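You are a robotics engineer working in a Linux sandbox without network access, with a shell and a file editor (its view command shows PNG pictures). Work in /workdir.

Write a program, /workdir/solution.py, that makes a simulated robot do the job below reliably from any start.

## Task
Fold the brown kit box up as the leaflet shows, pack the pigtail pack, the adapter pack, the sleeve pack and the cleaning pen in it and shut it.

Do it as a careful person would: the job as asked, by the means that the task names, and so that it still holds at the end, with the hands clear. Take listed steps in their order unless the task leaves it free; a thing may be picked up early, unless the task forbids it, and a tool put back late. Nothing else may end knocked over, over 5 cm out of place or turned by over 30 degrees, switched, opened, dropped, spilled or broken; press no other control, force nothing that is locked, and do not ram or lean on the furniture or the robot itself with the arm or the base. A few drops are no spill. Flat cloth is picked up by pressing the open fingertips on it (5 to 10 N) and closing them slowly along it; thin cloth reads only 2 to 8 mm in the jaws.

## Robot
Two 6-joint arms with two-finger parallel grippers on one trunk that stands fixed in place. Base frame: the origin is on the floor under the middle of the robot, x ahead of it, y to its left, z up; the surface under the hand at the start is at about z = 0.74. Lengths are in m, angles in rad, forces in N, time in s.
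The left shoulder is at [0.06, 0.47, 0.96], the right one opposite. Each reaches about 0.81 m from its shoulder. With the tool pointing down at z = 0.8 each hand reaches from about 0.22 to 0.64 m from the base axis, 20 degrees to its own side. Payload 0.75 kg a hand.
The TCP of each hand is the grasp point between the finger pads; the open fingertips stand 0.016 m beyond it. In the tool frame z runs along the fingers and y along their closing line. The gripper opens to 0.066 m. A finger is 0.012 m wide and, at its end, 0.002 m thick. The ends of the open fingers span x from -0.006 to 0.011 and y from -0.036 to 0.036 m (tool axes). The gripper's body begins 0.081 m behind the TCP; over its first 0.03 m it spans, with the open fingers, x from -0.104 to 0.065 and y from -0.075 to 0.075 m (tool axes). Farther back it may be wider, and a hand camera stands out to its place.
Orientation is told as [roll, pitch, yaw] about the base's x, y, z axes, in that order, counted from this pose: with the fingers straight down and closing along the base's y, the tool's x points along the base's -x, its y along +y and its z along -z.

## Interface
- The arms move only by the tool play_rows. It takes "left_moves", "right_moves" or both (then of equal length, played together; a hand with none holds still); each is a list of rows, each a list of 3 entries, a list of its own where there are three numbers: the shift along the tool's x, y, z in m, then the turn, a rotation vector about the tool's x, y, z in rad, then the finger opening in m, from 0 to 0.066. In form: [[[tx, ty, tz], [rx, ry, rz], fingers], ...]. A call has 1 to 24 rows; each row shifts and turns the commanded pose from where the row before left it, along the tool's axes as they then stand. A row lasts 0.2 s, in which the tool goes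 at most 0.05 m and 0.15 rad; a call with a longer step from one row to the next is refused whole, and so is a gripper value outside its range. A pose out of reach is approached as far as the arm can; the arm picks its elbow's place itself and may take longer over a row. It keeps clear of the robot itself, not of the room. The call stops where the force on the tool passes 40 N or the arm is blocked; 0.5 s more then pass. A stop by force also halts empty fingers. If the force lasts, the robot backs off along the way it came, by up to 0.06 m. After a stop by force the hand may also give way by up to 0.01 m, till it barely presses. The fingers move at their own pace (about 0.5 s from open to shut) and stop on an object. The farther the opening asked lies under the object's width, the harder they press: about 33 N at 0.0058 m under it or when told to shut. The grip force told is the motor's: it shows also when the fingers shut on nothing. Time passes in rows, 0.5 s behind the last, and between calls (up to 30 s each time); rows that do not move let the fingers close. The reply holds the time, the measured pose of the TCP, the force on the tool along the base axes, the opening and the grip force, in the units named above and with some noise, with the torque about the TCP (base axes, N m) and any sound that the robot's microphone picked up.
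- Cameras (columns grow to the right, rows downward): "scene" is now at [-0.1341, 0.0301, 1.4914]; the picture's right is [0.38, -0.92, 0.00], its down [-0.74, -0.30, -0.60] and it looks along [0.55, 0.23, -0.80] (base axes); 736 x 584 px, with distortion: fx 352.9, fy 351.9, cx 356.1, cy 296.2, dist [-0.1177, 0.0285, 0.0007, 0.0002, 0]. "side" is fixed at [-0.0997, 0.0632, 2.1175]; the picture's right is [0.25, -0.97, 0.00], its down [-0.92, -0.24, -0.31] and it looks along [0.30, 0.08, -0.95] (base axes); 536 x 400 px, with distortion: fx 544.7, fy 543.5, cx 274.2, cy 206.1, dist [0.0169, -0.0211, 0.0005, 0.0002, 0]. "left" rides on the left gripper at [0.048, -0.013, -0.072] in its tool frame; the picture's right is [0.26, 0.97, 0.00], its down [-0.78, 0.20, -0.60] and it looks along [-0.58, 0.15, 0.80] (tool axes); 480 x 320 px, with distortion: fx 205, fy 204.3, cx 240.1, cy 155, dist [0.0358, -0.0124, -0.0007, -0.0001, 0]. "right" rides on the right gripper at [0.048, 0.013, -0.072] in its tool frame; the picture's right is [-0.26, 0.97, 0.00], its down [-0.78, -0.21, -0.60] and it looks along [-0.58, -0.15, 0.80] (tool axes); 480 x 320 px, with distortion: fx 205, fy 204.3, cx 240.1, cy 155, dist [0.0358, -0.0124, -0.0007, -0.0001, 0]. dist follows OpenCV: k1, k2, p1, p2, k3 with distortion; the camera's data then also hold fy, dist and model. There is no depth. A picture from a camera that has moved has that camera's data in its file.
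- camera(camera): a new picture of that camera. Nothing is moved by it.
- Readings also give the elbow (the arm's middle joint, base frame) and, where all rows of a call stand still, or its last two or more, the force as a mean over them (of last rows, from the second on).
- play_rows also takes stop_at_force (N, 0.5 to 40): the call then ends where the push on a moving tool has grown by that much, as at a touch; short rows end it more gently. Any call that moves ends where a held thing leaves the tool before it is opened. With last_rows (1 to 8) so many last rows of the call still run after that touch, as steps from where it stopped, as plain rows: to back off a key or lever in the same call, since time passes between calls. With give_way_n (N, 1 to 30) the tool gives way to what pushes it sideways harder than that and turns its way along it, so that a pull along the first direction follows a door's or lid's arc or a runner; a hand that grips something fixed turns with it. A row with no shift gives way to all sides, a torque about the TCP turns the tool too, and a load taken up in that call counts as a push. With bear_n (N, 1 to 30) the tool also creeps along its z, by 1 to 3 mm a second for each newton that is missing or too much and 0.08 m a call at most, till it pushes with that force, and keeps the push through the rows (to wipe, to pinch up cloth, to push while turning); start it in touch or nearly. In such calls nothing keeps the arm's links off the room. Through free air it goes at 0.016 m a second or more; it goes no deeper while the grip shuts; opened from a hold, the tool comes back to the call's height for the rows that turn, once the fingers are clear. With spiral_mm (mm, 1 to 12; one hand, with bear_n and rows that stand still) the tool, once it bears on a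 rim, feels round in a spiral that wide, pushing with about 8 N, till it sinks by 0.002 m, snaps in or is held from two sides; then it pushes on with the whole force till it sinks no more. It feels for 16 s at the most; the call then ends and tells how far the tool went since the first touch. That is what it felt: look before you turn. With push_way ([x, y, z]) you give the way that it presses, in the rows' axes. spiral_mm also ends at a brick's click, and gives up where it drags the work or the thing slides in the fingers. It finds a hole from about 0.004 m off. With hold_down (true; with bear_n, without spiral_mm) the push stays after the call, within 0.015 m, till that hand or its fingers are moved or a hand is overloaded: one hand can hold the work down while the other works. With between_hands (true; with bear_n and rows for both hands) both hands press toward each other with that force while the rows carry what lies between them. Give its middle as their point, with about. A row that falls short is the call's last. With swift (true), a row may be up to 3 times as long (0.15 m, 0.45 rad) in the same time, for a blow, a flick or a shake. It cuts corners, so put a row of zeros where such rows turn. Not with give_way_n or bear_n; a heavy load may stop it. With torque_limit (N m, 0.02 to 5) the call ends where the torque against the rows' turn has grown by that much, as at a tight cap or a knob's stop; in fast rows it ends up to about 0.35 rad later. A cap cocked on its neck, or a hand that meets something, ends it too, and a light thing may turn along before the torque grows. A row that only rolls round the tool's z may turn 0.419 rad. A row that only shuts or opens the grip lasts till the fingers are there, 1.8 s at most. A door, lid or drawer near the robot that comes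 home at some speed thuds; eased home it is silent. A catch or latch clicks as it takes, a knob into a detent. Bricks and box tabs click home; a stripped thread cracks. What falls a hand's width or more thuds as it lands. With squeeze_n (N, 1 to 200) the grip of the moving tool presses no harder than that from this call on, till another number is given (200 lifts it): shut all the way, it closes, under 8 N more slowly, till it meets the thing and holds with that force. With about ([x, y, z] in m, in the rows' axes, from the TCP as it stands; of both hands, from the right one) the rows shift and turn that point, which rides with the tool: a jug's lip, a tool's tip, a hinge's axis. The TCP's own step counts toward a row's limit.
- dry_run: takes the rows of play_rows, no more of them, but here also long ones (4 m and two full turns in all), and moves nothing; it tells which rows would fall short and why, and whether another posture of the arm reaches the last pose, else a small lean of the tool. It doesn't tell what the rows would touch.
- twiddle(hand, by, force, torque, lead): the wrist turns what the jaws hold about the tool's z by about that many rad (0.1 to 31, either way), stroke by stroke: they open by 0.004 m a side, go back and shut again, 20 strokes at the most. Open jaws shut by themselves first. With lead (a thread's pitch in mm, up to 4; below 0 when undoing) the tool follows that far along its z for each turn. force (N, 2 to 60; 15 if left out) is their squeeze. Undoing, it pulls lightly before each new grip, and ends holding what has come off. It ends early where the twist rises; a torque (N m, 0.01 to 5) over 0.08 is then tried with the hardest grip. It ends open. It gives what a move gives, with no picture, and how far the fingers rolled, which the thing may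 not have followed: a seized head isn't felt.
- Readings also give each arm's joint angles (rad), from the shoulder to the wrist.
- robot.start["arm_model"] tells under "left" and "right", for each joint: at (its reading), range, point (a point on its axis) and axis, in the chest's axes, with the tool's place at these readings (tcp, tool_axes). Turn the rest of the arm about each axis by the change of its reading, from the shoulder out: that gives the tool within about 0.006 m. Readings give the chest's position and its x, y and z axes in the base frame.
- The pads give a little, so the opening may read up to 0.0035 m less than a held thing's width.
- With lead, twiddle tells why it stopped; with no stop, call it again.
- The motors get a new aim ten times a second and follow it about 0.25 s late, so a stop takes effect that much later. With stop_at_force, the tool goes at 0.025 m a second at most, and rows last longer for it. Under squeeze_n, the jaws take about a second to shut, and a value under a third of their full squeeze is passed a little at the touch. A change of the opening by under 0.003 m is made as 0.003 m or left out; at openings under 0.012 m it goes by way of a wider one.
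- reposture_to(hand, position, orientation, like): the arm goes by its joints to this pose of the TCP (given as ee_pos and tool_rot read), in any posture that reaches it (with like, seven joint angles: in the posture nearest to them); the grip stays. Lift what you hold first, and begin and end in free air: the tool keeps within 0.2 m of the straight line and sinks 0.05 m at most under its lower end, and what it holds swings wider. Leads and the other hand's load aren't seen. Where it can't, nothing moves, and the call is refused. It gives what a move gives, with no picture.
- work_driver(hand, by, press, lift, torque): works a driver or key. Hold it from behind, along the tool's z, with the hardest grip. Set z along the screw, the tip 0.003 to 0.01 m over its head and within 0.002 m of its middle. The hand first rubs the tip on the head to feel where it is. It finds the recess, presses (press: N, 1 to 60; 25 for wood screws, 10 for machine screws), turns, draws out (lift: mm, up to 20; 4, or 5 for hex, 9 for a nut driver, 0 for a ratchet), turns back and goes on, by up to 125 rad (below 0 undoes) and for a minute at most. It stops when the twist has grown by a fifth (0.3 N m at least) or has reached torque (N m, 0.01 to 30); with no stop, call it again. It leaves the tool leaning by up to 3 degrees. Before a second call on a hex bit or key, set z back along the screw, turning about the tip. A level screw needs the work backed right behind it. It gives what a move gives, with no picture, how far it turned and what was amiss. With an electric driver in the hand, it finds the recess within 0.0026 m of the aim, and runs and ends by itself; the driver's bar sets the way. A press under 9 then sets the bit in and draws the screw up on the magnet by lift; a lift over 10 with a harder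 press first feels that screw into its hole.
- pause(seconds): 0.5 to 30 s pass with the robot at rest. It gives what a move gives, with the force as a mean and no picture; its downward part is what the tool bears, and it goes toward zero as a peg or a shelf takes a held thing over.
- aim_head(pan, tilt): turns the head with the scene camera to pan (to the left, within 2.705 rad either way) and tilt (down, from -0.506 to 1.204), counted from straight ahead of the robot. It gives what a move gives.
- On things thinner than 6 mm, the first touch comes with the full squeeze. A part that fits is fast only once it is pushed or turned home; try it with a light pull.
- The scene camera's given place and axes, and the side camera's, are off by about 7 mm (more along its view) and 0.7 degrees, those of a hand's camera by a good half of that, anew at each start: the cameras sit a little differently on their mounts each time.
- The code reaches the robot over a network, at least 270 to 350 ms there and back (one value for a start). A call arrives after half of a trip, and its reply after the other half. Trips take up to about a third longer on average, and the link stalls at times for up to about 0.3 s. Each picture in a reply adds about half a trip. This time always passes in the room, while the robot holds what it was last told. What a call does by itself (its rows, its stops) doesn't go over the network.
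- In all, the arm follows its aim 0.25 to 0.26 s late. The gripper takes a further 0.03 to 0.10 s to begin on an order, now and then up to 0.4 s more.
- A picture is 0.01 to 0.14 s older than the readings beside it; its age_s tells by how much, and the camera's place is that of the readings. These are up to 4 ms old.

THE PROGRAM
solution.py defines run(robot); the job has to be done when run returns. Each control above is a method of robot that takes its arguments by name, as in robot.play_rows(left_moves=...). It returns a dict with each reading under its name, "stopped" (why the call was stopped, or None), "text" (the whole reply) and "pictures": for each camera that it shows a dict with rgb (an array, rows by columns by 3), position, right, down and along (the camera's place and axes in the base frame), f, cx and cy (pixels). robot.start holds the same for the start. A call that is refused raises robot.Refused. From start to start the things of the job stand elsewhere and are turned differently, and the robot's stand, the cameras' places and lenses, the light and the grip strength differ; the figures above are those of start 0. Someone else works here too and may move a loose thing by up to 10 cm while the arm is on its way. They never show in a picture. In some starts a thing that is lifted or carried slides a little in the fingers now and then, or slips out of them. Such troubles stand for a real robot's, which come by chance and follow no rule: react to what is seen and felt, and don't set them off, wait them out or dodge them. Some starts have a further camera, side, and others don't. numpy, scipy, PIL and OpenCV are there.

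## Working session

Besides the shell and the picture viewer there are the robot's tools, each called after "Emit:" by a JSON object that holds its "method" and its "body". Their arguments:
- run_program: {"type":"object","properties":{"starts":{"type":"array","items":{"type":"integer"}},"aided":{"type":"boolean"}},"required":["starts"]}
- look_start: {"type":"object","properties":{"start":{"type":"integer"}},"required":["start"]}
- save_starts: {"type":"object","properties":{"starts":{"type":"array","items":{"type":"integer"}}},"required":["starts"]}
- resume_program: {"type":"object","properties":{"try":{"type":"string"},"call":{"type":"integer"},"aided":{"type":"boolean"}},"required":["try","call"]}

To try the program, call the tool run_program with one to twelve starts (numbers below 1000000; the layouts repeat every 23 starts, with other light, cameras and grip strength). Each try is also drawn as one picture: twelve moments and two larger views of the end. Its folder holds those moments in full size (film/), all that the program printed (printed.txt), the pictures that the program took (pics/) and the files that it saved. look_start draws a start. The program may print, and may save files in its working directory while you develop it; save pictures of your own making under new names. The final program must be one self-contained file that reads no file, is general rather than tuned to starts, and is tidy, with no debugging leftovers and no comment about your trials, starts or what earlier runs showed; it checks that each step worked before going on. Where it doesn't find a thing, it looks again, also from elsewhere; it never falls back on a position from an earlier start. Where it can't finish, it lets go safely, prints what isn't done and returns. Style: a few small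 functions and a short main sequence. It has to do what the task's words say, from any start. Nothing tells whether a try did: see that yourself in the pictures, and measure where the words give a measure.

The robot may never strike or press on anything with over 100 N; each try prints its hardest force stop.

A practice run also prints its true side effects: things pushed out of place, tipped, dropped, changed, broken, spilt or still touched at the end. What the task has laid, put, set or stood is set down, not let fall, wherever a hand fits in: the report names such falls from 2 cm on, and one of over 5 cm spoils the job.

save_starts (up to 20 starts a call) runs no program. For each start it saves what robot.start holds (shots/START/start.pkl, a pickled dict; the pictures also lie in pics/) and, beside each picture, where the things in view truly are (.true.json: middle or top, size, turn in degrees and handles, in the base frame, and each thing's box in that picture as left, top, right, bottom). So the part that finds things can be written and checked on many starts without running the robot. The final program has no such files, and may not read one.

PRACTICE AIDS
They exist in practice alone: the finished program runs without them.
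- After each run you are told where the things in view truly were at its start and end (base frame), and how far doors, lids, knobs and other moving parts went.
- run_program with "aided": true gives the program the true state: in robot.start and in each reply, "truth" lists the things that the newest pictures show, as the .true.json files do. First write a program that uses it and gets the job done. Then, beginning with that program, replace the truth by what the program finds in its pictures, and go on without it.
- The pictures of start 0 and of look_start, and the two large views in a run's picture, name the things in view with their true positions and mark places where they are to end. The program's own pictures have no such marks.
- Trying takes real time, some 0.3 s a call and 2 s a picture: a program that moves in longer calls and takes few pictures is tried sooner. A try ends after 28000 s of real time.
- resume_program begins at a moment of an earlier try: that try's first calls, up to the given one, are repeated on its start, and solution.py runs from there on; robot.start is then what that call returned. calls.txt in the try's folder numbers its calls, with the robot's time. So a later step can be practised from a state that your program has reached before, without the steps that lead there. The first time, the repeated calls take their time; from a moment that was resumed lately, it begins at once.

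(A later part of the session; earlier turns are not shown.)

Emit:
{"method": "run_program", "body": {"starts": [209,210,212,213,214,215,216,217,218,220,221,222]}}

```text
start 209: the program ran to its end; ended at 1490 s after 720 calls; force stops 2, the hardest at 40 N; side effects: none; picture: runs/130_start209/film.png
truly, at the start (base frame, m): brown kit box middle [0.36, 0.152, 0.741], turned 7.0 degrees; pigtail pack middle [0.523, -0.174, 0.75], turned -86.0 degrees; brown kit box inside top [0.36, 0.154, 0.743], turned 7.0 degrees; adapter pack middle [0.446, -0.165, 0.751], turned 168.0 degrees; sleeve pack middle [0.365, -0.141, 0.749], turned -91.0 degrees; cleaning pen middle [0.285, -0.123, 0.749], turned 79.0 degrees; brown kit box inner wall middle [0.383, -0.024, 0.741], turned to -0.0 degrees (shut 90.0, open 0.0); brown kit box left side middle [0.243, 0.137, 0.741], turned to 0.0 degrees (shut 90.0, open 0.0); brown kit box front wall middle [0.375, 0.035, 0.741], turned to -0.0 degrees (shut 90.0, open 0.0); brown kit box wall top middle [0.379, 0.005, 0.741], turned to -0.0 degrees (shut 90.0, open 0.0); brown kit box back wall middle [0.344, 0.27, 0.741], turned to -0.0 degrees (shut 90.0, open 0.0); brown kit box left front ear middle [0.258, 0.02, 0.741], turned to -0.0 degrees (shut 90.0, open 0.0); brown kit box left back ear middle [0.228, 0.253, 0.741], turned to 0.0 degrees (shut 90.0, open 0.0); brown kit box right side middle [0.477, 0.168, 0.741], turned to 0.0 degrees (shut 90.0, open 0.0); brown kit box right front ear middle [0.492, 0.051, 0.741], turned to -0.0 degrees (shut 90.0, open 0.0); brown kit box right back ear middle [0.462, 0.284, 0.741], turned to 0.0 degrees (shut 90.0, open 0.0)
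truly, at the end (base frame, m): brown kit box middle [0.373, -0.1, 0.741], turned -1.0 degrees; pigtail pack middle [0.337, -0.123, 0.753], turned -91.0 degrees; brown kit box inside top [0.373, -0.099, 0.743], turned -1.0 degrees; adapter pack middle [0.341, -0.05, 0.754], turned 86.0 degrees; sleeve pack middle [0.417, -0.134, 0.752], turned -92.0 degrees; cleaning pen middle [0.384, -0.066, 0.752], turned 87.0 degrees; brown kit box wall top middle [0.372, -0.189, 0.794], turned to 91.1 degrees (shut 90.0, open 0.0); brown kit box left front ear middle [0.309, -0.188, 0.768], turned to 89.6 degrees (shut 90.0, open 0.0); brown kit box front wall middle [0.372, -0.192, 0.768], turned to 89.5 degrees (shut 90.0, open 0.0); brown kit box lid flap middle [0.372, -0.18, 0.772], turned to 87.2 degrees (shut 90.0, open 0.0); brown kit box inner wall middle [0.372, -0.185, 0.768], turned to 88.2 degrees (shut 90.0, open 0.0); brown kit box right front ear middle [0.434, -0.189, 0.768], turned to 89.6 degrees (shut 90.0, open 0.0); brown kit box left lid wing middle [0.288, -0.095, 0.773], turned to 94.0 degrees (shut 90.0, open 0.0); brown kit box lid middle [0.373, -0.093, 0.794], turned to 92.6 degrees (shut 90.0, open 0.0); brown kit box left side middle [0.281, -0.099, 0.768], turned to 89.3 degrees (shut 90.0, open 0.0)
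truly, parts that move: brown kit box inner wall turns from 90 (shut) to 0 (open) degrees: -0 at the start, -0.2 to 107.5 on the way, 88.2 at the end; brown kit box left side turns from 90 (shut) to 0 (open) degrees: 0 at the start, 0 to 138.9 on the way, 89.3 at the end; brown kit box front wall turns from 90 (shut) to 0 (open) degrees: -0 at the start, -0.1 to 94.9 on the way, 89.5 at the end; brown kit box wall top turns from 90 (shut) to 0 (open) degrees: -0 at the start, -0.2 to 114.1 on the way, 91.1 at the end; brown kit box back wall turns from 90 (shut) to 0 (open) degrees: -0 at the start, -0.8 to 90.5 on the way, 87.6 at the end; brown kit box left front ear turns from 90 (shut) to 0 (open) degrees: -0 at the start, -7.4 to 122.6 on the way, 89.6 at the end; brown kit box left back ear turns from 90 (shut) to 0 (open) degrees: 0 at the start, -7.4 to 167 on the way, 89.5 at the end; brown kit box right side turns from 90 (shut) to 0 (open) degrees: 0 at the start, 0 to 134.8 on the way, 89.3 at the end
Could not pack the items: the box could not be slid.
The box is folded, packed and shut.

start 210: the program ran to its end; ended at 1525 s after 755 calls; force stops 2, the hardest at 47 N; side effects: none; picture: runs/130_start210/film.png
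truly, at the start (base frame, m): brown kit box middle [0.367, 0.067, 0.741], turned 31.0 degrees; pigtail pack middle [0.535, -0.273, 0.75], turned 49.0 degrees; brown kit box inside top [0.366, 0.069, 0.743], turned 31.0 degrees; adapter pack middle [0.379, -0.199, 0.751], turned 112.0 degrees; sleeve pack middle [0.635, -0.193, 0.749], turned -166.0 degrees; cleaning pen middle [0.477, -0.171, 0.749], turned -129.0 degrees; brown kit box left side middle [0.266, 0.007, 0.741], turned to 0.0 degrees (shut 90.0, open 0.0); brown kit box left front ear middle [0.326, -0.094, 0.741], turned to -0.0 degrees (shut 90.0, open 0.0); brown kit box inner wall middle [0.458, -0.085, 0.741], turned to -0.0 degrees (shut 90.0, open 0.0); brown kit box left back ear middle [0.206, 0.108, 0.741], turned to 0.0 degrees (shut 90.0, open 0.0); brown kit box wall top middle [0.443, -0.06, 0.741], turned to -0.0 degrees (shut 90.0, open 0.0); brown kit box back wall middle [0.307, 0.169, 0.741], turned to -0.0 degrees (shut 90.0, open 0.0); brown kit box front wall middle [0.428, -0.034, 0.741], turned to -0.0 degrees (shut 90.0, open 0.0); brown kit box right side middle [0.469, 0.128, 0.741], turned to -0.0 degrees (shut 90.0, open 0.0); brown kit box left lid wing middle [0.154, 0.214, 0.741], turned to 0.0 degrees (shut 90.0, open 0.0); brown kit box right back ear middle [0.408, 0.229, 0.741], turned to 0.0 degrees (shut 90.0, open 0.0)
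truly, at the end (base frame, m): brown kit box middle [0.369, -0.097, 0.741], turned -3.0 degrees; pigtail pack middle [0.333, -0.119, 0.753], turned 86.0 degrees; brown kit box inside top [0.369, -0.095, 0.743], turned -3.0 degrees; adapter pack middle [0.339, -0.042, 0.754], turned 85.0 degrees; sleeve pack middle [0.412, -0.131, 0.752], turned -94.0 degrees; cleaning pen middle [0.381, -0.077, 0.752], turned -95.0 degrees; brown kit box wall top middle [0.364, -0.185, 0.794], turned to 90.6 degrees (shut 90.0, open 0.0); brown kit box left front ear middle [0.302, -0.182, 0.768], turned to 89.6 degrees (shut 90.0, open 0.0); brown kit box front wall middle [0.364, -0.189, 0.768], turned to 89.5 degrees (shut 90.0, open 0.0); brown kit box lid flap middle [0.365, -0.177, 0.772], turned to 87.2 degrees (shut 90.0, open 0.0); brown kit box inner wall middle [0.365, -0.182, 0.768], turned to 88.7 degrees (shut 90.0, open 0.0); brown kit box right front ear middle [0.427, -0.189, 0.768], turned to 89.6 degrees (shut 90.0, open 0.0); brown kit box lid middle [0.369, -0.09, 0.794], turned to 92.6 degrees (shut 90.0, open 0.0); brown kit box left lid wing middle [0.284, -0.089, 0.773], turned to 93.5 degrees (shut 90.0, open 0.0); brown kit box left side middle [0.277, -0.092, 0.768], turned to 89.3 degrees (shut 90.0, open 0.0); brown kit box right lid wing middle [0.455, -0.098, 0.773], turned to 93.6 degrees (shut 90.0, open 0.0)
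truly, parts that move: brown kit box left side turns from 90 (shut) to 0 (open) degrees: 0 at the start, 0 to 139.5 on the way, 89.3 at the end; brown kit box left front ear turns from 90 (shut) to 0 (open) degrees: -0 at the start, -8.5 to 122.2 on the way, 89.6 at the end; brown kit box inner wall turns from 90 (shut) to 0 (open) degrees: -0 at the start, -0 to 109.5 on the way, 88.7 at the end; brown kit box left back ear turns from 90 (shut) to 0 (open) degrees: 0 at the start, -8.5 to 166 on the way, 89.5 at the end; brown kit box wall top turns from 90 (shut) to 0 (open) degrees: -0 at the start, -0.1 to 108.6 on the way, 90.6 at the end; brown kit box back wall turns from 90 (shut) to 0 (open) degrees: -0 at the start, -0.5 to 90.4 on the way, 87.6 at the end; brown kit box front wall turns from 90 (shut) to 0 (open) degrees: -0 at the start, -0.1 to 91.2 on the way, 89.5 at the end; brown kit box right side turns from 90 (shut) to 0 (open) degrees: -0 at the start, -0 to 135.1 on the way, 89.3 at the end
The box is folded, packed and shut.

start 212: the program ran to its end; ended at 1476 s after 717 calls; force stops 1, the hardest at 40 N; side effects: none; picture: runs/130_start212/film.png
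truly, at the start (base frame, m): brown kit box middle [0.323, 0.05, 0.741], turned -24.0 degrees; pigtail pack middle [0.492, -0.23, 0.75], turned -60.0 degrees; brown kit box inside top [0.323, 0.051, 0.743], turned -24.0 degrees; adapter pack middle [0.23, -0.307, 0.751], turned -36.0 degrees; sleeve pack middle [0.379, -0.344, 0.749], turned 175.0 degrees; cleaning pen middle [0.367, -0.213, 0.749], turned 2.0 degrees; brown kit box front wall middle [0.274, -0.058, 0.741], turned to -0.0 degrees (shut 90.0, open 0.0); brown kit box wall top middle [0.262, -0.086, 0.741], turned to -0.0 degrees (shut 90.0, open 0.0); brown kit box inner wall middle [0.25, -0.112, 0.741], turned to -0.0 degrees (shut 90.0, open 0.0); brown kit box right front ear middle [0.382, -0.106, 0.741], turned to -0.0 degrees (shut 90.0, open 0.0); brown kit box left side middle [0.215, 0.098, 0.741], turned to 0.0 degrees (shut 90.0, open 0.0); brown kit box right side middle [0.43, 0.001, 0.741], turned to 0.0 degrees (shut 90.0, open 0.0); brown kit box back wall middle [0.371, 0.157, 0.741], turned to -0.0 degrees (shut 90.0, open 0.0); brown kit box left back ear middle [0.263, 0.205, 0.741], turned to 0.0 degrees (shut 90.0, open 0.0); brown kit box right back ear middle [0.479, 0.108, 0.741], turned to 0.0 degrees (shut 90.0, open 0.0); brown kit box lid middle [0.418, 0.261, 0.741], turned to 0.0 degrees (shut 90.0, open 0.0)
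truly, at the end (base frame, m): brown kit box middle [0.373, -0.098, 0.741], turned 1.0 degrees; pigtail pack middle [0.338, -0.124, 0.753], turned -90.0 degrees; brown kit box inside top [0.373, -0.097, 0.743], turned 1.0 degrees; adapter pack middle [0.339, -0.049, 0.754], turned -90.0 degrees; sleeve pack middle [0.418, -0.132, 0.752], turned 90.0 degrees; cleaning pen middle [0.381, -0.055, 0.752], turned 90.0 degrees; brown kit box wall top middle [0.374, -0.187, 0.795], turned to 86.8 degrees (shut 90.0, open 0.0); brown kit box left front ear middle [0.312, -0.187, 0.768], turned to 89.6 degrees (shut 90.0, open 0.0); brown kit box front wall middle [0.374, -0.19, 0.768], turned to 89.5 degrees (shut 90.0, open 0.0); brown kit box lid flap middle [0.374, -0.179, 0.772], turned to 87.3 degrees (shut 90.0, open 0.0); brown kit box inner wall middle [0.374, -0.183, 0.769], turned to 92.4 degrees (shut 90.0, open 0.0); brown kit box right front ear middle [0.437, -0.186, 0.768], turned to 89.6 degrees (shut 90.0, open 0.0); brown kit box left lid wing middle [0.287, -0.096, 0.774], turned to 93.5 degrees (shut 90.0, open 0.0); brown kit box left side middle [0.281, -0.099, 0.768], turned to 89.3 degrees (shut 90.0, open 0.0); brown kit box lid middle [0.373, -0.091, 0.794], turned to 92.4 degrees (shut 90.0, open 0.0)
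truly, parts that move: brown kit box front wall turns from 90 (shut) to 0 (open) degrees: -0 at the start, -0.1 to 92.5 on the way, 89.5 at the end; brown kit box wall top turns from 90 (shut) to 0 (open) degrees: -0 at the start, -0.3 to 96.7 on the way, 86.8 at the end; brown kit box inner wall turns from 90 (shut) to 0 (open) degrees: -0 at the start, -0.4 to 111.1 on the way, 92.4 at the end; brown kit box right front ear turns from 90 (shut) to 0 (open) degrees: -0 at the start, -0.8 to 128.5 on the way, 89.6 at the end; brown kit box left side turns from 90 (shut) to 0 (open) degrees: 0 at the start, 0 to 140.1 on the way, 89.3 at the end; brown kit box right side turns from 90 (shut) to 0 (open) degrees: 0 at the start, 0 to 134.6 on the way, 89.3 at the end; brown kit box back wall turns from 90 (shut) to 0 (open) degrees: -0 at the start, -0.8 to 90.5 on the way, 87.6 at the end; brown kit box left back ear turns from 90 (shut) to 0 (open) degrees: 0 at the start, -10 to 167.6 on the way, 89.5 at the end
The box is folded, packed and shut.

start 213: the program ran to its end; ended at 1641 s after 794 calls; force stops 2, the hardest at 40 N; side effects: none; picture: runs/130_start213/film.png
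truly, at the start (base frame, m): brown kit box middle [0.318, 0.203, 0.741], turned 25.0 degrees; pigtail pack middle [0.599, -0.069, 0.75], turned 142.0 degrees; brown kit box inside top [0.317, 0.205, 0.743], turned 25.0 degrees; adapter pack middle [0.494, -0.012, 0.751], turned 74.0 degrees; sleeve pack middle [0.241, -0.071, 0.749], turned 107.0 degrees; cleaning pen middle [0.378, -0.127, 0.749], turned 47.0 degrees; brown kit box inner wall middle [0.393, 0.043, 0.741], turned to -0.0 degrees (shut 90.0, open 0.0); brown kit box left front ear middle [0.261, 0.047, 0.741], turned to -0.0 degrees (shut 90.0, open 0.0); brown kit box wall top middle [0.381, 0.069, 0.741], turned to -0.0 degrees (shut 90.0, open 0.0); brown kit box front wall middle [0.368, 0.096, 0.741], turned to -0.0 degrees (shut 90.0, open 0.0); brown kit box left side middle [0.211, 0.153, 0.741], turned to 0.0 degrees (shut 90.0, open 0.0); brown kit box right side middle [0.425, 0.254, 0.741], turned to 0.0 degrees (shut 90.0, open 0.0); brown kit box back wall middle [0.268, 0.311, 0.741], turned to -0.0 degrees (shut 90.0, open 0.0); brown kit box right front ear middle [0.475, 0.147, 0.741], turned to -0.0 degrees (shut 90.0, open 0.0); brown kit box left back ear middle [0.161, 0.26, 0.741], turned to 0.0 degrees (shut 90.0, open 0.0); brown kit box right back ear middle [0.375, 0.36, 0.741], turned to 0.0 degrees (shut 90.0, open 0.0)
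truly, at the end (base frame, m): brown kit box middle [0.375, -0.108, 0.741], turned -1.0 degrees; pigtail pack middle [0.334, -0.136, 0.753], turned -93.0 degrees; brown kit box inside top [0.375, -0.106, 0.743], turned -1.0 degrees; adapter pack middle [0.342, -0.068, 0.754], turned 87.0 degrees; sleeve pack middle [0.419, -0.143, 0.752], turned 88.0 degrees; cleaning pen middle [0.387, -0.071, 0.752], turned 88.0 degrees; brown kit box wall top middle [0.373, -0.196, 0.794], turned to 91.5 degrees (shut 90.0, open 0.0); brown kit box left front ear middle [0.311, -0.195, 0.768], turned to 89.6 degrees (shut 90.0, open 0.0); brown kit box front wall middle [0.373, -0.199, 0.768], turned to 89.5 degrees (shut 90.0, open 0.0); brown kit box inner wall middle [0.373, -0.192, 0.768], turned to 87.7 degrees (shut 90.0, open 0.0); brown kit box lid flap middle [0.374, -0.188, 0.77], turned to 86.8 degrees (shut 90.0, open 0.0); brown kit box right front ear middle [0.436, -0.197, 0.768], turned to 89.6 degrees (shut 90.0, open 0.0); brown kit box lid middle [0.375, -0.101, 0.793], turned to 93.0 degrees (shut 90.0, open 0.0); brown kit box left lid wing middle [0.289, -0.102, 0.773], turned to 93.7 degrees (shut 90.0, open 0.0); brown kit box left side middle [0.283, -0.106, 0.768], turned to 89.4 degrees (shut 90.0, open 0.0)
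truly, parts that move: brown kit box inner wall turns from 90 (shut) to 0 (open) degrees: -0 at the start, -0.2 to 110 on the way, 87.7 at the end; brown kit box left front ear turns from 90 (shut) to 0 (open) degrees: -0 at the start, -7.9 to 121.5 on the way, 89.6 at the end; brown kit box wall top turns from 90 (shut) to 0 (open) degrees: -0 at the start, -1.5 to 107.6 on the way, 91.5 at the end; brown kit box front wall turns from 90 (shut) to 0 (open) degrees: -0 at the start, -0 to 93.5 on the way, 89.5 at the end; brown kit box left side turns from 90 (shut) to 0 (open) degrees: 0 at the start, 0 to 139.2 on the way, 89.4 at the end; brown kit box right side turns from 90 (shut) to 0 (open) degrees: 0 at the start, 0 to 135.6 on the way, 89.4 at the end; brown kit box back wall turns from 90 (shut) to 0 (open) degrees: -0 at the start, -1.2 to 90.4 on the way, 87.7 at the end; brown kit box right front ear turns from 90 (shut) to 0 (open) degrees: -0 at the start, -1.9 to 126.2 on the way, 89.6 at the end
Could not pack the items: the right hand does not reach [ 0.549 -0.069  0.762].
Could not pack the items: the right hand does not reach [ 0.546 -0.068  0.762].
The box is folded, packed and shut.

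start 214: the program ran to its end; ended at 1564 s after 764 calls; force stops 4, the hardest at 40 N; side effects: none; picture: runs/130_start214/film.png
truly, at the start (base frame, m): brown kit box middle [0.398, 0.134, 0.741], turned 4.0 degrees; pigtail pack middle [0.546, -0.128, 0.75], turned 83.0 degrees; brown kit box inside top [0.398, 0.136, 0.743], turned 4.0 degrees; adapter pack middle [0.391, -0.226, 0.751], turned 18.0 degrees; sleeve pack middle [0.463, -0.126, 0.749], turned 102.0 degrees; cleaning pen middle [0.318, -0.105, 0.749], turned -67.0 degrees; brown kit box back wall middle [0.389, 0.252, 0.741], turned to -0.0 degrees (shut 90.0, open 0.0); brown kit box left side middle [0.28, 0.125, 0.741], turned to 0.0 degrees (shut 90.0, open 0.0); brown kit box left back ear middle [0.271, 0.242, 0.741], turned to 0.0 degrees (shut 90.0, open 0.0); brown kit box right side middle [0.515, 0.143, 0.741], turned to 0.0 degrees (shut 90.0, open 0.0); brown kit box right back ear middle [0.506, 0.261, 0.741], turned to 0.0 degrees (shut 90.0, open 0.0); brown kit box front wall middle [0.407, 0.016, 0.741], turned to -0.0 degrees (shut 90.0, open 0.0); brown kit box lid middle [0.38, 0.365, 0.741], turned to 0.0 degrees (shut 90.0, open 0.0); brown kit box left front ear middle [0.289, 0.008, 0.741], turned to -0.0 degrees (shut 90.0, open 0.0); brown kit box wall top middle [0.409, -0.013, 0.741], turned to -0.0 degrees (shut 90.0, open 0.0); brown kit box left lid wing middle [0.272, 0.36, 0.741], turned to 0.0 degrees (shut 90.0, open 0.0)
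truly, at the end (base frame, m): brown kit box middle [0.371, -0.104, 0.741], turned 0.0 degrees; pigtail pack middle [0.328, -0.13, 0.753], turned 88.0 degrees; brown kit box inside top [0.371, -0.102, 0.743], turned 0.0 degrees; adapter pack middle [0.336, -0.061, 0.754], turned 90.0 degrees; sleeve pack middle [0.413, -0.136, 0.752], turned 89.0 degrees; cleaning pen middle [0.379, -0.064, 0.752], turned 90.0 degrees; brown kit box wall top middle [0.371, -0.192, 0.794], turned to 91.2 degrees (shut 90.0, open 0.0); brown kit box left front ear middle [0.309, -0.193, 0.768], turned to 89.6 degrees (shut 90.0, open 0.0); brown kit box front wall middle [0.371, -0.196, 0.768], turned to 89.5 degrees (shut 90.0, open 0.0); brown kit box lid flap middle [0.371, -0.184, 0.773], turned to 87.5 degrees (shut 90.0, open 0.0); brown kit box inner wall middle [0.371, -0.189, 0.768], turned to 88.1 degrees (shut 90.0, open 0.0); brown kit box right front ear middle [0.433, -0.192, 0.768], turned to 89.6 degrees (shut 90.0, open 0.0); brown kit box left lid wing middle [0.285, -0.101, 0.774], turned to 93.7 degrees (shut 90.0, open 0.0); brown kit box left side middle [0.279, -0.104, 0.768], turned to 89.4 degrees (shut 90.0, open 0.0); brown kit box lid middle [0.37, -0.097, 0.795], turned to 92.2 degrees (shut 90.0, open 0.0)
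truly, parts that move: brown kit box back wall turns from 90 (shut) to 0 (open) degrees: -0 at the start, -2.4 to 90.5 on the way, 87.6 at the end; brown kit box left side turns from 90 (shut) to 0 (open) degrees: 0 at the start, 0 to 140.5 on the way, 89.4 at the end; brown kit box left back ear turns from 90 (shut) to 0 (open) degrees: 0 at the start, -10.7 to 167.9 on the way, 89.5 at the end; brown kit box right side turns from 90 (shut) to 0 (open) degrees: 0 at the start, 0 to 135.3 on the way, 89.4 at the end; brown kit box right back ear turns from 90 (shut) to 0 (open) degrees: 0 at the start, -1.5 to 172 on the way, 89.5 at the end; brown kit box front wall turns from 90 (shut) to 0 (open) degrees: -0 at the start, -0.1 to 93.1 on the way, 89.5 at the end; brown kit box lid turns from 90 (shut) to 0 (open) degrees: 0 at the start, -1.2 to 92.2 on the way, 92.2 at the end; brown kit box left front ear turns from 90 (shut) to 0 (open) degrees: -0 at the start, -10.7 to 118.2 on the way, 89.6 at the end
The box is folded, packed and shut.

start 215: the program ran to its end; ended at 1499 s after 735 calls; force stops 3, the hardest at 40 N; side effects: none; picture: runs/130_start215/film.png
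truly, at the start (base frame, m): brown kit box middle [0.283, 0.143, 0.741], turned 4.0 degrees; pigtail pack middle [0.247, -0.232, 0.75], turned 170.0 degrees; brown kit box inside top [0.283, 0.144, 0.743], turned 4.0 degrees; adapter pack middle [0.311, -0.126, 0.751], turned -109.0 degrees; sleeve pack middle [0.509, -0.272, 0.749], turned -128.0 degrees; cleaning pen middle [0.441, -0.178, 0.749], turned -49.0 degrees; brown kit box right front ear middle [0.409, 0.033, 0.741], turned to -0.0 degrees (shut 90.0, open 0.0); brown kit box front wall middle [0.291, 0.025, 0.741], turned to -0.0 degrees (shut 90.0, open 0.0); brown kit box right side middle [0.401, 0.151, 0.741], turned to 0.0 degrees (shut 90.0, open 0.0); brown kit box wall top middle [0.293, -0.005, 0.741], turned to -0.0 degrees (shut 90.0, open 0.0); brown kit box inner wall middle [0.295, -0.035, 0.741], turned to -0.0 degrees (shut 90.0, open 0.0); brown kit box left front ear middle [0.173, 0.017, 0.741], turned to -0.0 degrees (shut 90.0, open 0.0); brown kit box right back ear middle [0.393, 0.268, 0.741], turned to 0.0 degrees (shut 90.0, open 0.0); brown kit box left side middle [0.165, 0.135, 0.741], turned to -0.0 degrees (shut 90.0, open 0.0); brown kit box back wall middle [0.275, 0.261, 0.741], turned to -0.0 degrees (shut 90.0, open 0.0); brown kit box left back ear middle [0.157, 0.252, 0.741], turned to 0.0 degrees (shut 90.0, open 0.0)
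truly, at the end (base frame, m): brown kit box middle [0.375, -0.108, 0.741], turned 0.0 degrees; pigtail pack middle [0.34, -0.135, 0.753], turned 89.0 degrees; brown kit box inside top [0.375, -0.107, 0.743], turned 0.0 degrees; adapter pack middle [0.34, -0.062, 0.754], turned -90.0 degrees; sleeve pack middle [0.419, -0.143, 0.752], turned -91.0 degrees; cleaning pen middle [0.383, -0.098, 0.752], turned -90.0 degrees; brown kit box wall top middle [0.375, -0.197, 0.795], turned to 87.1 degrees (shut 90.0, open 0.0); brown kit box left front ear middle [0.313, -0.197, 0.768], turned to 89.6 degrees (shut 90.0, open 0.0); brown kit box front wall middle [0.375, -0.2, 0.768], turned to 89.5 degrees (shut 90.0, open 0.0); brown kit box inner wall middle [0.375, -0.193, 0.769], turned to 92.1 degrees (shut 90.0, open 0.0); brown kit box lid flap middle [0.375, -0.189, 0.77], turned to 86.8 degrees (shut 90.0, open 0.0); brown kit box right front ear middle [0.438, -0.196, 0.768], turned to 89.6 degrees (shut 90.0, open 0.0); brown kit box left lid wing middle [0.289, -0.105, 0.773], turned to 93.6 degrees (shut 90.0, open 0.0); brown kit box left side middle [0.283, -0.109, 0.768], turned to 89.4 degrees (shut 90.0, open 0.0); brown kit box lid middle [0.375, -0.101, 0.793], turned to 93.0 degrees (shut 90.0, open 0.0)
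truly, parts that move: brown kit box right front ear turns from 90 (shut) to 0 (open) degrees: -0 at the start, -0.9 to 120.6 on the way, 89.6 at the end; brown kit box front wall turns from 90 (shut) to 0 (open) degrees: -0 at the start, -0 to 92.9 on the way, 89.5 at the end; brown kit box right side turns from 90 (shut) to 0 (open) degrees: 0 at the start, 0 to 134.6 on the way, 89.4 at the end; brown kit box wall top turns from 90 (shut) to 0 (open) degrees: -0 at the start, -0.2 to 110.7 on the way, 87.1 at the end; brown kit box inner wall turns from 90 (shut) to 0 (open) degrees: -0 at the start, -0.2 to 108.9 on the way, 92.1 at the end; brown kit box left front ear turns from 90 (shut) to 0 (open) degrees: -0 at the start, -8.2 to 116.4 on the way, 89.6 at the end; brown kit box right back ear turns from 90 (shut) to 0 (open) degrees: 0 at the start, -0.8 to 172 on the way, 89.6 at the end; brown kit box left side turns from 90 (shut) to 0 (open) degrees: -0 at the start, -0 to 139.5 on the way, 89.4 at the end
Could not crease the wall top: the right hand was stopped: stopped in row 3 (right hand): the force on the tool passed its limit at 40 N (the readings are from after the stop); the commanded pose is now the measured one.
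The box is folded, packed and shut.

start 216: the program ran to its end; ended at 1749 s after 863 calls; force stops 1, the hardest at 40 N; side effects: none; picture: runs/130_start216/film.png
truly, at the start (base frame, m): brown kit box middle [0.345, 0.05, 0.741], turned 16.0 degrees; pigtail pack middle [0.477, -0.225, 0.75], turned -162.0 degrees; brown kit box inside top [0.345, 0.052, 0.743], turned 16.0 degrees; adapter pack middle [0.618, -0.141, 0.751], turned 86.0 degrees; sleeve pack middle [0.362, -0.258, 0.749], turned -140.0 degrees; cleaning pen middle [0.206, -0.188, 0.749], turned -113.0 degrees; brown kit box left side middle [0.231, 0.018, 0.741], turned to 0.0 degrees (shut 90.0, open 0.0); brown kit box inner wall middle [0.393, -0.121, 0.741], turned to -0.0 degrees (shut 90.0, open 0.0); brown kit box wall top middle [0.385, -0.092, 0.741], turned to -0.0 degrees (shut 90.0, open 0.0); brown kit box left back ear middle [0.2, 0.132, 0.741], turned to 0.0 degrees (shut 90.0, open 0.0); brown kit box back wall middle [0.313, 0.164, 0.741], turned to -0.0 degrees (shut 90.0, open 0.0); brown kit box left front ear middle [0.263, -0.095, 0.741], turned to -0.0 degrees (shut 90.0, open 0.0); brown kit box front wall middle [0.377, -0.064, 0.741], turned to -0.0 degrees (shut 90.0, open 0.0); brown kit box right side middle [0.459, 0.082, 0.741], turned to 0.0 degrees (shut 90.0, open 0.0); brown kit box right back ear middle [0.427, 0.195, 0.741], turned to 0.0 degrees (shut 90.0, open 0.0); brown kit box right front ear middle [0.49, -0.031, 0.741], turned to -0.0 degrees (shut 90.0, open 0.0)
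truly, at the end (base frame, m): brown kit box middle [0.369, -0.103, 0.741], turned -3.0 degrees; pigtail pack middle [0.333, -0.131, 0.753], turned -92.0 degrees; brown kit box inside top [0.369, -0.101, 0.743], turned -3.0 degrees; adapter pack middle [0.335, -0.054, 0.754], turned 86.0 degrees; sleeve pack middle [0.413, -0.134, 0.752], turned 87.0 degrees; cleaning pen middle [0.382, -0.058, 0.752], turned 87.0 degrees; brown kit box wall top middle [0.364, -0.191, 0.795], turned to 81.0 degrees (shut 90.0, open 0.0); brown kit box left front ear middle [0.302, -0.188, 0.768], turned to 89.6 degrees (shut 90.0, open 0.0); brown kit box front wall middle [0.364, -0.195, 0.768], turned to 89.5 degrees (shut 90.0, open 0.0); brown kit box lid flap middle [0.365, -0.183, 0.774], turned to 87.9 degrees (shut 90.0, open 0.0); brown kit box inner wall middle [0.364, -0.188, 0.769], turned to 98.2 degrees (shut 90.0, open 0.0); brown kit box right front ear middle [0.427, -0.194, 0.768], turned to 89.6 degrees (shut 90.0, open 0.0); brown kit box lid middle [0.369, -0.096, 0.795], turned to 91.8 degrees (shut 90.0, open 0.0); brown kit box left lid wing middle [0.283, -0.095, 0.775], turned to 94.3 degrees (shut 90.0, open 0.0); brown kit box left side middle [0.277, -0.099, 0.768], turned to 89.2 degrees (shut 90.0, open 0.0); brown kit box right lid wing middle [0.454, -0.104, 0.775], turned to 93.9 degrees (shut 90.0, open 0.0)
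truly, parts that move: brown kit box left side turns from 90 (shut) to 0 (open) degrees: 0 at the start, 0 to 138.6 on the way, 89.2 at the end; brown kit box inner wall turns from 90 (shut) to 0 (open) degrees: -0 at the start, -0.2 to 110.5 on the way, 98.2 at the end; brown kit box wall top turns from 90 (shut) to 0 (open) degrees: -0 at the start, -0.2 to 82 on the way, 81 at the end; brown kit box left back ear turns from 90 (shut) to 0 (open) degrees: 0 at the start, -6.9 to 164.4 on the way, 89.6 at the end; brown kit box back wall turns from 90 (shut) to 0 (open) degrees: -0 at the start, -0.2 to 90.5 on the way, 87.6 at the end; brown kit box left front ear turns from 90 (shut) to 0 (open) degrees: -0 at the start, -6.9 to 117.9 on the way, 89.6 at the end; brown kit box front wall turns from 90 (shut) to 0 (open) degrees: -0 at the start, -0 to 94.8 on the way, 89.5 at the end; brown kit box right side turns from 90 (shut) to 0 (open) degrees: 0 at the start, 0 to 135.3 on the way, 89.2 at the end
Could not pack the items: the box could not be slid.
The box is folded, packed and shut.

start 217: the program ran to its end; ended at 1576 s after 759 calls; force stops 0; side effects: none; picture: runs/130_start217/film.png
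truly, at the start (base frame, m): brown kit box middle [0.396, 0.222, 0.741], turned 4.0 degrees; pigtail pack middle [0.546, -0.124, 0.75], turned -32.0 degrees; brown kit box inside top [0.395, 0.224, 0.743], turned 4.0 degrees; adapter pack middle [0.57, -0.025, 0.751], turned -37.0 degrees; sleeve pack middle [0.349, -0.163, 0.749], turned -117.0 degrees; cleaning pen middle [0.34, -0.056, 0.749], turned -97.0 degrees; brown kit box inner wall middle [0.408, 0.045, 0.741], turned to -0.0 degrees (shut 90.0, open 0.0); brown kit box wall top middle [0.406, 0.074, 0.741], turned to -0.0 degrees (shut 90.0, open 0.0); brown kit box left side middle [0.278, 0.213, 0.741], turned to 0.0 degrees (shut 90.0, open 0.0); brown kit box left front ear middle [0.286, 0.096, 0.741], turned to -0.0 degrees (shut 90.0, open 0.0); brown kit box front wall middle [0.404, 0.104, 0.741], turned to -0.0 degrees (shut 90.0, open 0.0); brown kit box left back ear middle [0.269, 0.33, 0.741], turned to 0.0 degrees (shut 90.0, open 0.0); brown kit box back wall middle [0.387, 0.34, 0.741], turned to -0.0 degrees (shut 90.0, open 0.0); brown kit box right side middle [0.513, 0.23, 0.741], turned to 0.0 degrees (shut 90.0, open 0.0); brown kit box right front ear middle [0.522, 0.113, 0.741], turned to -0.0 degrees (shut 90.0, open 0.0); brown kit box right back ear middle [0.505, 0.348, 0.741], turned to 0.0 degrees (shut 90.0, open 0.0)
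truly, at the end (base frame, m): brown kit box middle [0.382, -0.102, 0.741], turned 0.0 degrees; pigtail pack middle [0.347, -0.138, 0.753], turned 90.0 degrees; brown kit box inside top [0.382, -0.101, 0.743], turned 0.0 degrees; adapter pack middle [0.35, -0.064, 0.754], turned 89.0 degrees; sleeve pack middle [0.425, -0.139, 0.752], turned -91.0 degrees; cleaning pen middle [0.392, -0.084, 0.752], turned -90.0 degrees; brown kit box wall top middle [0.383, -0.191, 0.794], turned to 93.2 degrees (shut 90.0, open 0.0); brown kit box left front ear middle [0.32, -0.191, 0.768], turned to 89.6 degrees (shut 90.0, open 0.0); brown kit box front wall middle [0.383, -0.194, 0.768], turned to 89.5 degrees (shut 90.0, open 0.0); brown kit box lid flap middle [0.382, -0.183, 0.773], turned to 87.4 degrees (shut 90.0, open 0.0); brown kit box inner wall middle [0.382, -0.187, 0.768], turned to 86.0 degrees (shut 90.0, open 0.0); brown kit box right front ear middle [0.445, -0.19, 0.768], turned to 89.6 degrees (shut 90.0, open 0.0); brown kit box left lid wing middle [0.296, -0.099, 0.774], turned to 94.0 degrees (shut 90.0, open 0.0); brown kit box left side middle [0.29, -0.103, 0.768], turned to 89.7 degrees (shut 90.0, open 0.0); brown kit box lid middle [0.382, -0.095, 0.795], turned to 92.2 degrees (shut 90.0, open 0.0)
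truly, parts that move: brown kit box inner wall turns from 90 (shut) to 0 (open) degrees: -0 at the start, -2 to 109.4 on the way, 86 at the end; brown kit box wall top turns from 90 (shut) to 0 (open) degrees: -0 at the start, -0.2 to 113.3 on the way, 93.2 at the end; brown kit box left side turns from 90 (shut) to 0 (open) degrees: 0 at the start, 0 to 139.6 on the way, 89.7 at the end; brown kit box left front ear turns from 90 (shut) to 0 (open) degrees: -0 at the start, -8.7 to 118 on the way, 89.6 at the end; brown kit box front wall turns from 90 (shut) to 0 (open) degrees: -0 at the start, -0 to 90.5 on the way, 89.5 at the end; brown kit box left back ear turns from 90 (shut) to 0 (open) degrees: 0 at the start, -8.7 to 169.2 on the way, 89.5 at the end; brown kit box back wall turns from 90 (shut) to 0 (open) degrees: -0 at the start, -2.3 to 90.4 on the way, 87.6 at the end; brown kit box right side turns from 90 (shut) to 0 (open) degrees: 0 at the start, 0 to 135.1 on the way, 89.7 at the end
The box is folded, packed and shut.

start 218: the program ran to its end; ended at 1532 s after 754 calls; force stops 2, the hardest at 40 N; side effects: none; picture: runs/130_start218/film.png
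truly, at the start (base frame, m): brown kit box middle [0.401, 0.119, 0.741], turned -13.0 degrees; pigtail pack middle [0.536, -0.2, 0.75], turned 69.0 degrees; brown kit box inside top [0.401, 0.121, 0.743], turned -13.0 degrees; adapter pack middle [0.441, -0.12, 0.751], turned 9.0 degrees; sleeve pack middle [0.334, -0.24, 0.749], turned 85.0 degrees; cleaning pen middle [0.299, -0.135, 0.749], turned 42.0 degrees; brown kit box front wall middle [0.374, 0.004, 0.741], turned to -0.0 degrees (shut 90.0, open 0.0); brown kit box left side middle [0.286, 0.146, 0.741], turned to 0.0 degrees (shut 90.0, open 0.0); brown kit box left front ear middle [0.259, 0.032, 0.741], turned to -0.0 degrees (shut 90.0, open 0.0); brown kit box wall top middle [0.367, -0.025, 0.741], turned to -0.0 degrees (shut 90.0, open 0.0); brown kit box inner wall middle [0.36, -0.054, 0.741], turned to -0.0 degrees (shut 90.0, open 0.0); brown kit box right side middle [0.516, 0.092, 0.741], turned to 0.0 degrees (shut 90.0, open 0.0); brown kit box right front ear middle [0.489, -0.023, 0.741], turned to -0.0 degrees (shut 90.0, open 0.0); brown kit box back wall middle [0.428, 0.234, 0.741], turned to -0.0 degrees (shut 90.0, open 0.0); brown kit box left back ear middle [0.313, 0.26, 0.741], turned to 0.0 degrees (shut 90.0, open 0.0); brown kit box right back ear middle [0.543, 0.206, 0.741], turned to 0.0 degrees (shut 90.0, open 0.0)
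truly, at the end (base frame, m): brown kit box middle [0.377, -0.101, 0.741], turned 0.0 degrees; pigtail pack middle [0.34, -0.132, 0.753], turned 88.0 degrees; sleeve pack middle [0.419, -0.138, 0.752], turned 88.0 degrees; cleaning pen middle [0.384, -0.08, 0.752], turned -91.0 degrees; brown kit box wall top middle [0.376, -0.189, 0.794], turned to 91.5 degrees (shut 90.0, open 0.0); brown kit box left front ear middle [0.314, -0.189, 0.768], turned to 89.6 degrees (shut 90.0, open 0.0); brown kit box front wall middle [0.376, -0.193, 0.768], turned to 89.5 degrees (shut 90.0, open 0.0); brown kit box inner wall middle [0.376, -0.185, 0.768], turned to 87.8 degrees (shut 90.0, open 0.0); brown kit box lid flap middle [0.376, -0.181, 0.77], turned to 86.8 degrees (shut 90.0, open 0.0); brown kit box right front ear middle [0.439, -0.189, 0.768], turned to 89.6 degrees (shut 90.0, open 0.0); brown kit box left lid wing middle [0.291, -0.097, 0.773], turned to 93.7 degrees (shut 90.0, open 0.0); brown kit box left side middle [0.285, -0.101, 0.768], turned to 89.4 degrees (shut 90.0, open 0.0); brown kit box lid middle [0.377, -0.094, 0.793], turned to 93.0 degrees (shut 90.0, open 0.0)
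truly, parts that move: brown kit box front wall turns from 90 (shut) to 0 (open) degrees: -0 at the start, -0.1 to 93.2 on the way, 89.5 at the end; brown kit box left side turns from 90 (shut) to 0 (open) degrees: 0 at the start, 0 to 139.7 on the way, 89.4 at the end; brown kit box left front ear turns from 90 (shut) to 0 (open) degrees: -0 at the start, -8.8 to 117 on the way, 89.6 at the end; brown kit box wall top turns from 90 (shut) to 0 (open) degrees: -0 at the start, -0.2 to 104.7 on the way, 91.5 at the end; brown kit box inner wall turns from 90 (shut) to 0 (open) degrees: -0 at the start, -0.2 to 106.6 on the way, 87.8 at the end; brown kit box right side turns from 90 (shut) to 0 (open) degrees: 0 at the start, 0 to 133.6 on the way, 89.4 at the end; brown kit box right front ear turns from 90 (shut) to 0 (open) degrees: -0 at the start, -0 to 121.9 on the way, 89.6 at the end; brown kit box back wall turns from 90 (shut) to 0 (open) degrees: -0 at the start, -0.5 to 90.5 on the way, 87.7 at the end
The box is folded, packed and shut.

start 220: the program ran to its end; ended at 1568 s after 756 calls; force stops 2, the hardest at 40 N; side effects: none; picture: runs/130_start220/film.png
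truly, at the start (base frame, m): brown kit box middle [0.249, 0.192, 0.741], turned -2.0 degrees; pigtail pack middle [0.479, 0.066, 0.75], turned 141.0 degrees; brown kit box inside top [0.249, 0.194, 0.743], turned -2.0 degrees; adapter pack middle [0.409, -0.168, 0.751], turned 13.0 degrees; sleeve pack middle [0.269, -0.157, 0.749], turned -69.0 degrees; cleaning pen middle [0.368, -0.037, 0.749], turned -175.0 degrees; brown kit box right side middle [0.367, 0.187, 0.741], turned to 0.0 degrees (shut 90.0, open 0.0); brown kit box right back ear middle [0.372, 0.305, 0.741], turned to 0.0 degrees (shut 90.0, open 0.0); brown kit box right front ear middle [0.362, 0.07, 0.741], turned to -0.0 degrees (shut 90.0, open 0.0); brown kit box back wall middle [0.254, 0.31, 0.741], turned to -0.0 degrees (shut 90.0, open 0.0); brown kit box front wall middle [0.244, 0.074, 0.741], turned to -0.0 degrees (shut 90.0, open 0.0); brown kit box wall top middle [0.243, 0.044, 0.741], turned to -0.0 degrees (shut 90.0, open 0.0); brown kit box inner wall middle [0.242, 0.015, 0.741], turned to -0.0 degrees (shut 90.0, open 0.0); brown kit box right lid wing middle [0.367, 0.422, 0.741], turned to 0.0 degrees (shut 90.0, open 0.0); leaflet middle [0.667, 0.137, 0.873], turned -91.0 degrees; brown kit box left side middle [0.131, 0.197, 0.741], turned to 0.0 degrees (shut 90.0, open 0.0)
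truly, at the end (base frame, m): brown kit box middle [0.375, -0.104, 0.741], turned 3.0 degrees; pigtail pack middle [0.341, -0.129, 0.753], turned 91.0 degrees; brown kit box inside top [0.375, -0.102, 0.743], turned 3.0 degrees; adapter pack middle [0.336, -0.061, 0.754], turned 91.0 degrees; sleeve pack middle [0.425, -0.131, 0.752], turned -88.0 degrees; cleaning pen middle [0.381, -0.066, 0.752], turned 92.0 degrees; brown kit box wall top middle [0.379, -0.192, 0.795], turned to 90.2 degrees (shut 90.0, open 0.0); brown kit box left front ear middle [0.317, -0.195, 0.768], turned to 89.6 degrees (shut 90.0, open 0.0); brown kit box front wall middle [0.38, -0.196, 0.768], turned to 89.5 degrees (shut 90.0, open 0.0); brown kit box inner wall middle [0.379, -0.188, 0.768], turned to 89.0 degrees (shut 90.0, open 0.0); brown kit box lid flap middle [0.379, -0.184, 0.769], turned to 86.3 degrees (shut 90.0, open 0.0); brown kit box right front ear middle [0.442, -0.189, 0.768], turned to 89.6 degrees (shut 90.0, open 0.0); brown kit box left side middle [0.283, -0.109, 0.768], turned to 89.5 degrees (shut 90.0, open 0.0); brown kit box left lid wing middle [0.289, -0.104, 0.772], turned to 93.8 degrees (shut 90.0, open 0.0); brown kit box lid middle [0.374, -0.097, 0.793], turned to 93.5 degrees (shut 90.0, open 0.0)
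truly, parts that move: brown kit box right side turns from 90 (shut) to 0 (open) degrees: 0 at the start, 0 to 134.4 on the way, 89.5 at the end; brown kit box right back ear turns from 90 (shut) to 0 (open) degrees: 0 at the start, -0.5 to 172 on the way, 89.6 at the end; brown kit box right front ear turns from 90 (shut) to 0 (open) degrees: -0 at the start, -0.5 to 123.4 on the way, 89.6 at the end; brown kit box back wall turns from 90 (shut) to 0 (open) degrees: -0 at the start, -1.5 to 90.5 on the way, 87.7 at the end; brown kit box front wall turns from 90 (shut) to 0 (open) degrees: -0 at the start, -0.1 to 91.7 on the way, 89.5 at the end; brown kit box wall top turns from 90 (shut) to 0 (open) degrees: -0 at the start, -0.2 to 109.9 on the way, 90.2 at the end; brown kit box inner wall turns from 90 (shut) to 0 (open) degrees: -0 at the start, -0.3 to 110.2 on the way, 89 at the end; brown kit box right lid wing turns from 90 (shut) to 0 (open) degrees: 0 at the start, 0 to 172 on the way, 93.5 at the end
The box is folded, packed and shut.

start 221: the program ran to its end; ended at 1502 s after 724 calls; force stops 3, the hardest at 40 N; side effects: none; picture: runs/130_start221/film.png
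truly, at the start (base frame, m): brown kit box middle [0.359, 0.162, 0.741], turned 22.0 degrees; pigtail pack middle [0.554, -0.081, 0.75], turned -41.0 degrees; brown kit box inside top [0.359, 0.164, 0.743], turned 22.0 degrees; adapter pack middle [0.574, -0.198, 0.751], turned -153.0 degrees; sleeve pack middle [0.44, -0.16, 0.749], turned -132.0 degrees; cleaning pen middle [0.247, -0.277, 0.749], turned -76.0 degrees; brown kit box front wall middle [0.403, 0.052, 0.741], turned to -0.0 degrees (shut 90.0, open 0.0); brown kit box left front ear middle [0.293, 0.01, 0.741], turned to -0.0 degrees (shut 90.0, open 0.0); brown kit box wall top middle [0.414, 0.025, 0.741], turned to -0.0 degrees (shut 90.0, open 0.0); brown kit box left side middle [0.249, 0.119, 0.741], turned to 0.0 degrees (shut 90.0, open 0.0); brown kit box inner wall middle [0.424, -0.003, 0.741], turned to -0.0 degrees (shut 90.0, open 0.0); brown kit box right front ear middle [0.512, 0.096, 0.741], turned to -0.0 degrees (shut 90.0, open 0.0); brown kit box right side middle [0.469, 0.206, 0.741], turned to 0.0 degrees (shut 90.0, open 0.0); brown kit box back wall middle [0.316, 0.272, 0.741], turned to -0.0 degrees (shut 90.0, open 0.0); brown kit box left back ear middle [0.206, 0.228, 0.741], turned to 0.0 degrees (shut 90.0, open 0.0); brown kit box right back ear middle [0.426, 0.315, 0.741], turned to 0.0 degrees (shut 90.0, open 0.0)
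truly, at the end (base frame, m): brown kit box middle [0.372, -0.1, 0.741], turned -2.0 degrees; pigtail pack middle [0.335, -0.123, 0.753], turned -94.0 degrees; brown kit box inside top [0.372, -0.098, 0.743], turned -2.0 degrees; adapter pack middle [0.339, -0.052, 0.754], turned -91.0 degrees; sleeve pack middle [0.415, -0.139, 0.752], turned -92.0 degrees; cleaning pen middle [0.381, -0.077, 0.752], turned -94.0 degrees; brown kit box wall top middle [0.369, -0.189, 0.795], turned to 89.4 degrees (shut 90.0, open 0.0); brown kit box left front ear middle [0.306, -0.186, 0.768], turned to 89.6 degrees (shut 90.0, open 0.0); brown kit box front wall middle [0.369, -0.192, 0.768], turned to 89.5 degrees (shut 90.0, open 0.0); brown kit box lid flap middle [0.369, -0.18, 0.772], turned to 87.3 degrees (shut 90.0, open 0.0); brown kit box inner wall middle [0.369, -0.185, 0.768], turned to 89.8 degrees (shut 90.0, open 0.0); brown kit box right front ear middle [0.431, -0.191, 0.768], turned to 89.6 degrees (shut 90.0, open 0.0); brown kit box left lid wing middle [0.287, -0.093, 0.774], turned to 93.6 degrees (shut 90.0, open 0.0); brown kit box lid middle [0.372, -0.093, 0.794], turned to 92.4 degrees (shut 90.0, open 0.0); brown kit box left side middle [0.28, -0.097, 0.768], turned to 89.3 degrees (shut 90.0, open 0.0); brown kit box right lid wing middle [0.458, -0.1, 0.774], turned to 93.1 degrees (shut 90.0, open 0.0)
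truly, parts that move: brown kit box front wall turns from 90 (shut) to 0 (open) degrees: -0 at the start, -0 to 92.4 on the way, 89.5 at the end; brown kit box left front ear turns from 90 (shut) to 0 (open) degrees: -0 at the start, -6.1 to 118.4 on the way, 89.6 at the end; brown kit box wall top turns from 90 (shut) to 0 (open) degrees: -0 at the start, -0.2 to 91.6 on the way, 89.4 at the end; brown kit box left side turns from 90 (shut) to 0 (open) degrees: 0 at the start, 0 to 138.3 on the way, 89.3 at the end; brown kit box inner wall turns from 90 (shut) to 0 (open) degrees: -0 at the start, -0.3 to 110.1 on the way, 89.8 at the end; brown kit box right front ear turns from 90 (shut) to 0 (open) degrees: -0 at the start, -1 to 121.7 on the way, 89.6 at the end; brown kit box right side turns from 90 (shut) to 0 (open) degrees: 0 at the start, 0 to 134.7 on the way, 89.3 at the end; brown kit box back wall turns from 90 (shut) to 0 (open) degrees: -0 at the start, -1.1 to 90.4 on the way, 87.6 at the end
The box is folded, packed and shut.

start 222: the program ran to its end; ended at 1426 s after 696 calls; force stops 1, the hardest at 40 N; side effects: none; picture: runs/130_start222/film.png
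truly, at the start (base frame, m): brown kit box middle [0.378, 0.188, 0.741], turned 29.0 degrees; pigtail pack middle [0.578, -0.051, 0.75], turned -79.0 degrees; brown kit box inside top [0.377, 0.19, 0.743], turned 29.0 degrees; adapter pack middle [0.428, -0.15, 0.751], turned -95.0 degrees; sleeve pack middle [0.339, -0.142, 0.749], turned -64.0 degrees; cleaning pen middle [0.248, -0.008, 0.749], turned 79.0 degrees; brown kit box left side middle [0.274, 0.131, 0.741], turned to 0.0 degrees (shut 90.0, open 0.0); brown kit box left front ear middle [0.331, 0.028, 0.741], turned to -0.0 degrees (shut 90.0, open 0.0); brown kit box left back ear middle [0.218, 0.234, 0.741], turned to 0.0 degrees (shut 90.0, open 0.0); brown kit box front wall middle [0.435, 0.084, 0.741], turned to -0.0 degrees (shut 90.0, open 0.0); brown kit box back wall middle [0.321, 0.292, 0.741], turned to -0.0 degrees (shut 90.0, open 0.0); brown kit box inner wall middle [0.463, 0.033, 0.741], turned to -0.0 degrees (shut 90.0, open 0.0); brown kit box wall top middle [0.449, 0.058, 0.741], turned to -0.0 degrees (shut 90.0, open 0.0); brown kit box right side middle [0.482, 0.245, 0.741], turned to 0.0 degrees (shut 90.0, open 0.0); brown kit box right front ear middle [0.538, 0.142, 0.741], turned to -0.0 degrees (shut 90.0, open 0.0); brown kit box right back ear middle [0.425, 0.348, 0.741], turned to 0.0 degrees (shut 90.0, open 0.0)
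truly, at the end (base frame, m): brown kit box middle [0.372, -0.105, 0.741], turned -3.0 degrees; pigtail pack middle [0.335, -0.128, 0.753], turned -94.0 degrees; brown kit box inside top [0.373, -0.103, 0.743], turned -3.0 degrees; adapter pack middle [0.341, -0.051, 0.754], turned -94.0 degrees; sleeve pack middle [0.415, -0.136, 0.752], turned -94.0 degrees; cleaning pen middle [0.383, -0.071, 0.752], turned 87.0 degrees; brown kit box wall top middle [0.368, -0.193, 0.794], turned to 92.6 degrees (shut 90.0, open 0.0); brown kit box left front ear middle [0.306, -0.19, 0.768], turned to 89.6 degrees (shut 90.0, open 0.0); brown kit box front wall middle [0.368, -0.197, 0.768], turned to 89.5 degrees (shut 90.0, open 0.0); brown kit box lid flap middle [0.368, -0.185, 0.772], turned to 87.3 degrees (shut 90.0, open 0.0); brown kit box inner wall middle [0.368, -0.19, 0.768], turned to 86.6 degrees (shut 90.0, open 0.0); brown kit box right front ear middle [0.43, -0.197, 0.768], turned to 89.6 degrees (shut 90.0, open 0.0); brown kit box lid middle [0.373, -0.098, 0.794], turned to 92.4 degrees (shut 90.0, open 0.0); brown kit box left lid wing middle [0.287, -0.097, 0.774], turned to 93.8 degrees (shut 90.0, open 0.0); brown kit box left side middle [0.281, -0.1, 0.768], turned to 89.5 degrees (shut 90.0, open 0.0)
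truly, parts that move: brown kit box left side turns from 90 (shut) to 0 (open) degrees: 0 at the start, 0 to 139.6 on the way, 89.5 at the end; brown kit box left front ear turns from 90 (shut) to 0 (open) degrees: -0 at the start, -8.8 to 117.4 on the way, 89.6 at the end; brown kit box left back ear turns from 90 (shut) to 0 (open) degrees: 0 at the start, -8.8 to 163.8 on the way, 89.5 at the end; brown kit box front wall turns from 90 (shut) to 0 (open) degrees: -0 at the start, -0.1 to 91.8 on the way, 89.5 at the end; brown kit box back wall turns from 90 (shut) to 0 (open) degrees: -0 at the start, -1.7 to 90.4 on the way, 87.6 at the end; brown kit box inner wall turns from 90 (shut) to 0 (open) degrees: -0 at the start, -0.1 to 109.8 on the way, 86.6 at the end; brown kit box wall top turns from 90 (shut) to 0 (open) degrees: -0 at the start, -0.2 to 111 on the way, 92.6 at the end; brown kit box right side turns from 90 (shut) to 0 (open) degrees: 0 at the start, 0 to 134.6 on the way, 89.5 at the end
The box is folded, packed and shut.
```

```bash
cd /workdir; ls runs/130_start218 runs/130_start218/film; cat runs/130_start218/printed.txt; ls runs/130_start218/pics | wc -l; cmp solution.py runs/130_start218/solution.py && echo same; cp solution.py old/solution_130.py
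```

```text
runs/130_start218:
calls.txt
film
film.png
pics
printed.txt
solution.py

runs/130_start218/film:
00_0s.png
01_415s.png
02_691s.png
03_920s.png
04_1026s.png
05_1116s.png
06_1198s.png
07_1287s.png
08_1330s.png
09_1385s.png
10_1457s.png
11_1532s.png
The box is folded, packed and shut.
250
same
```

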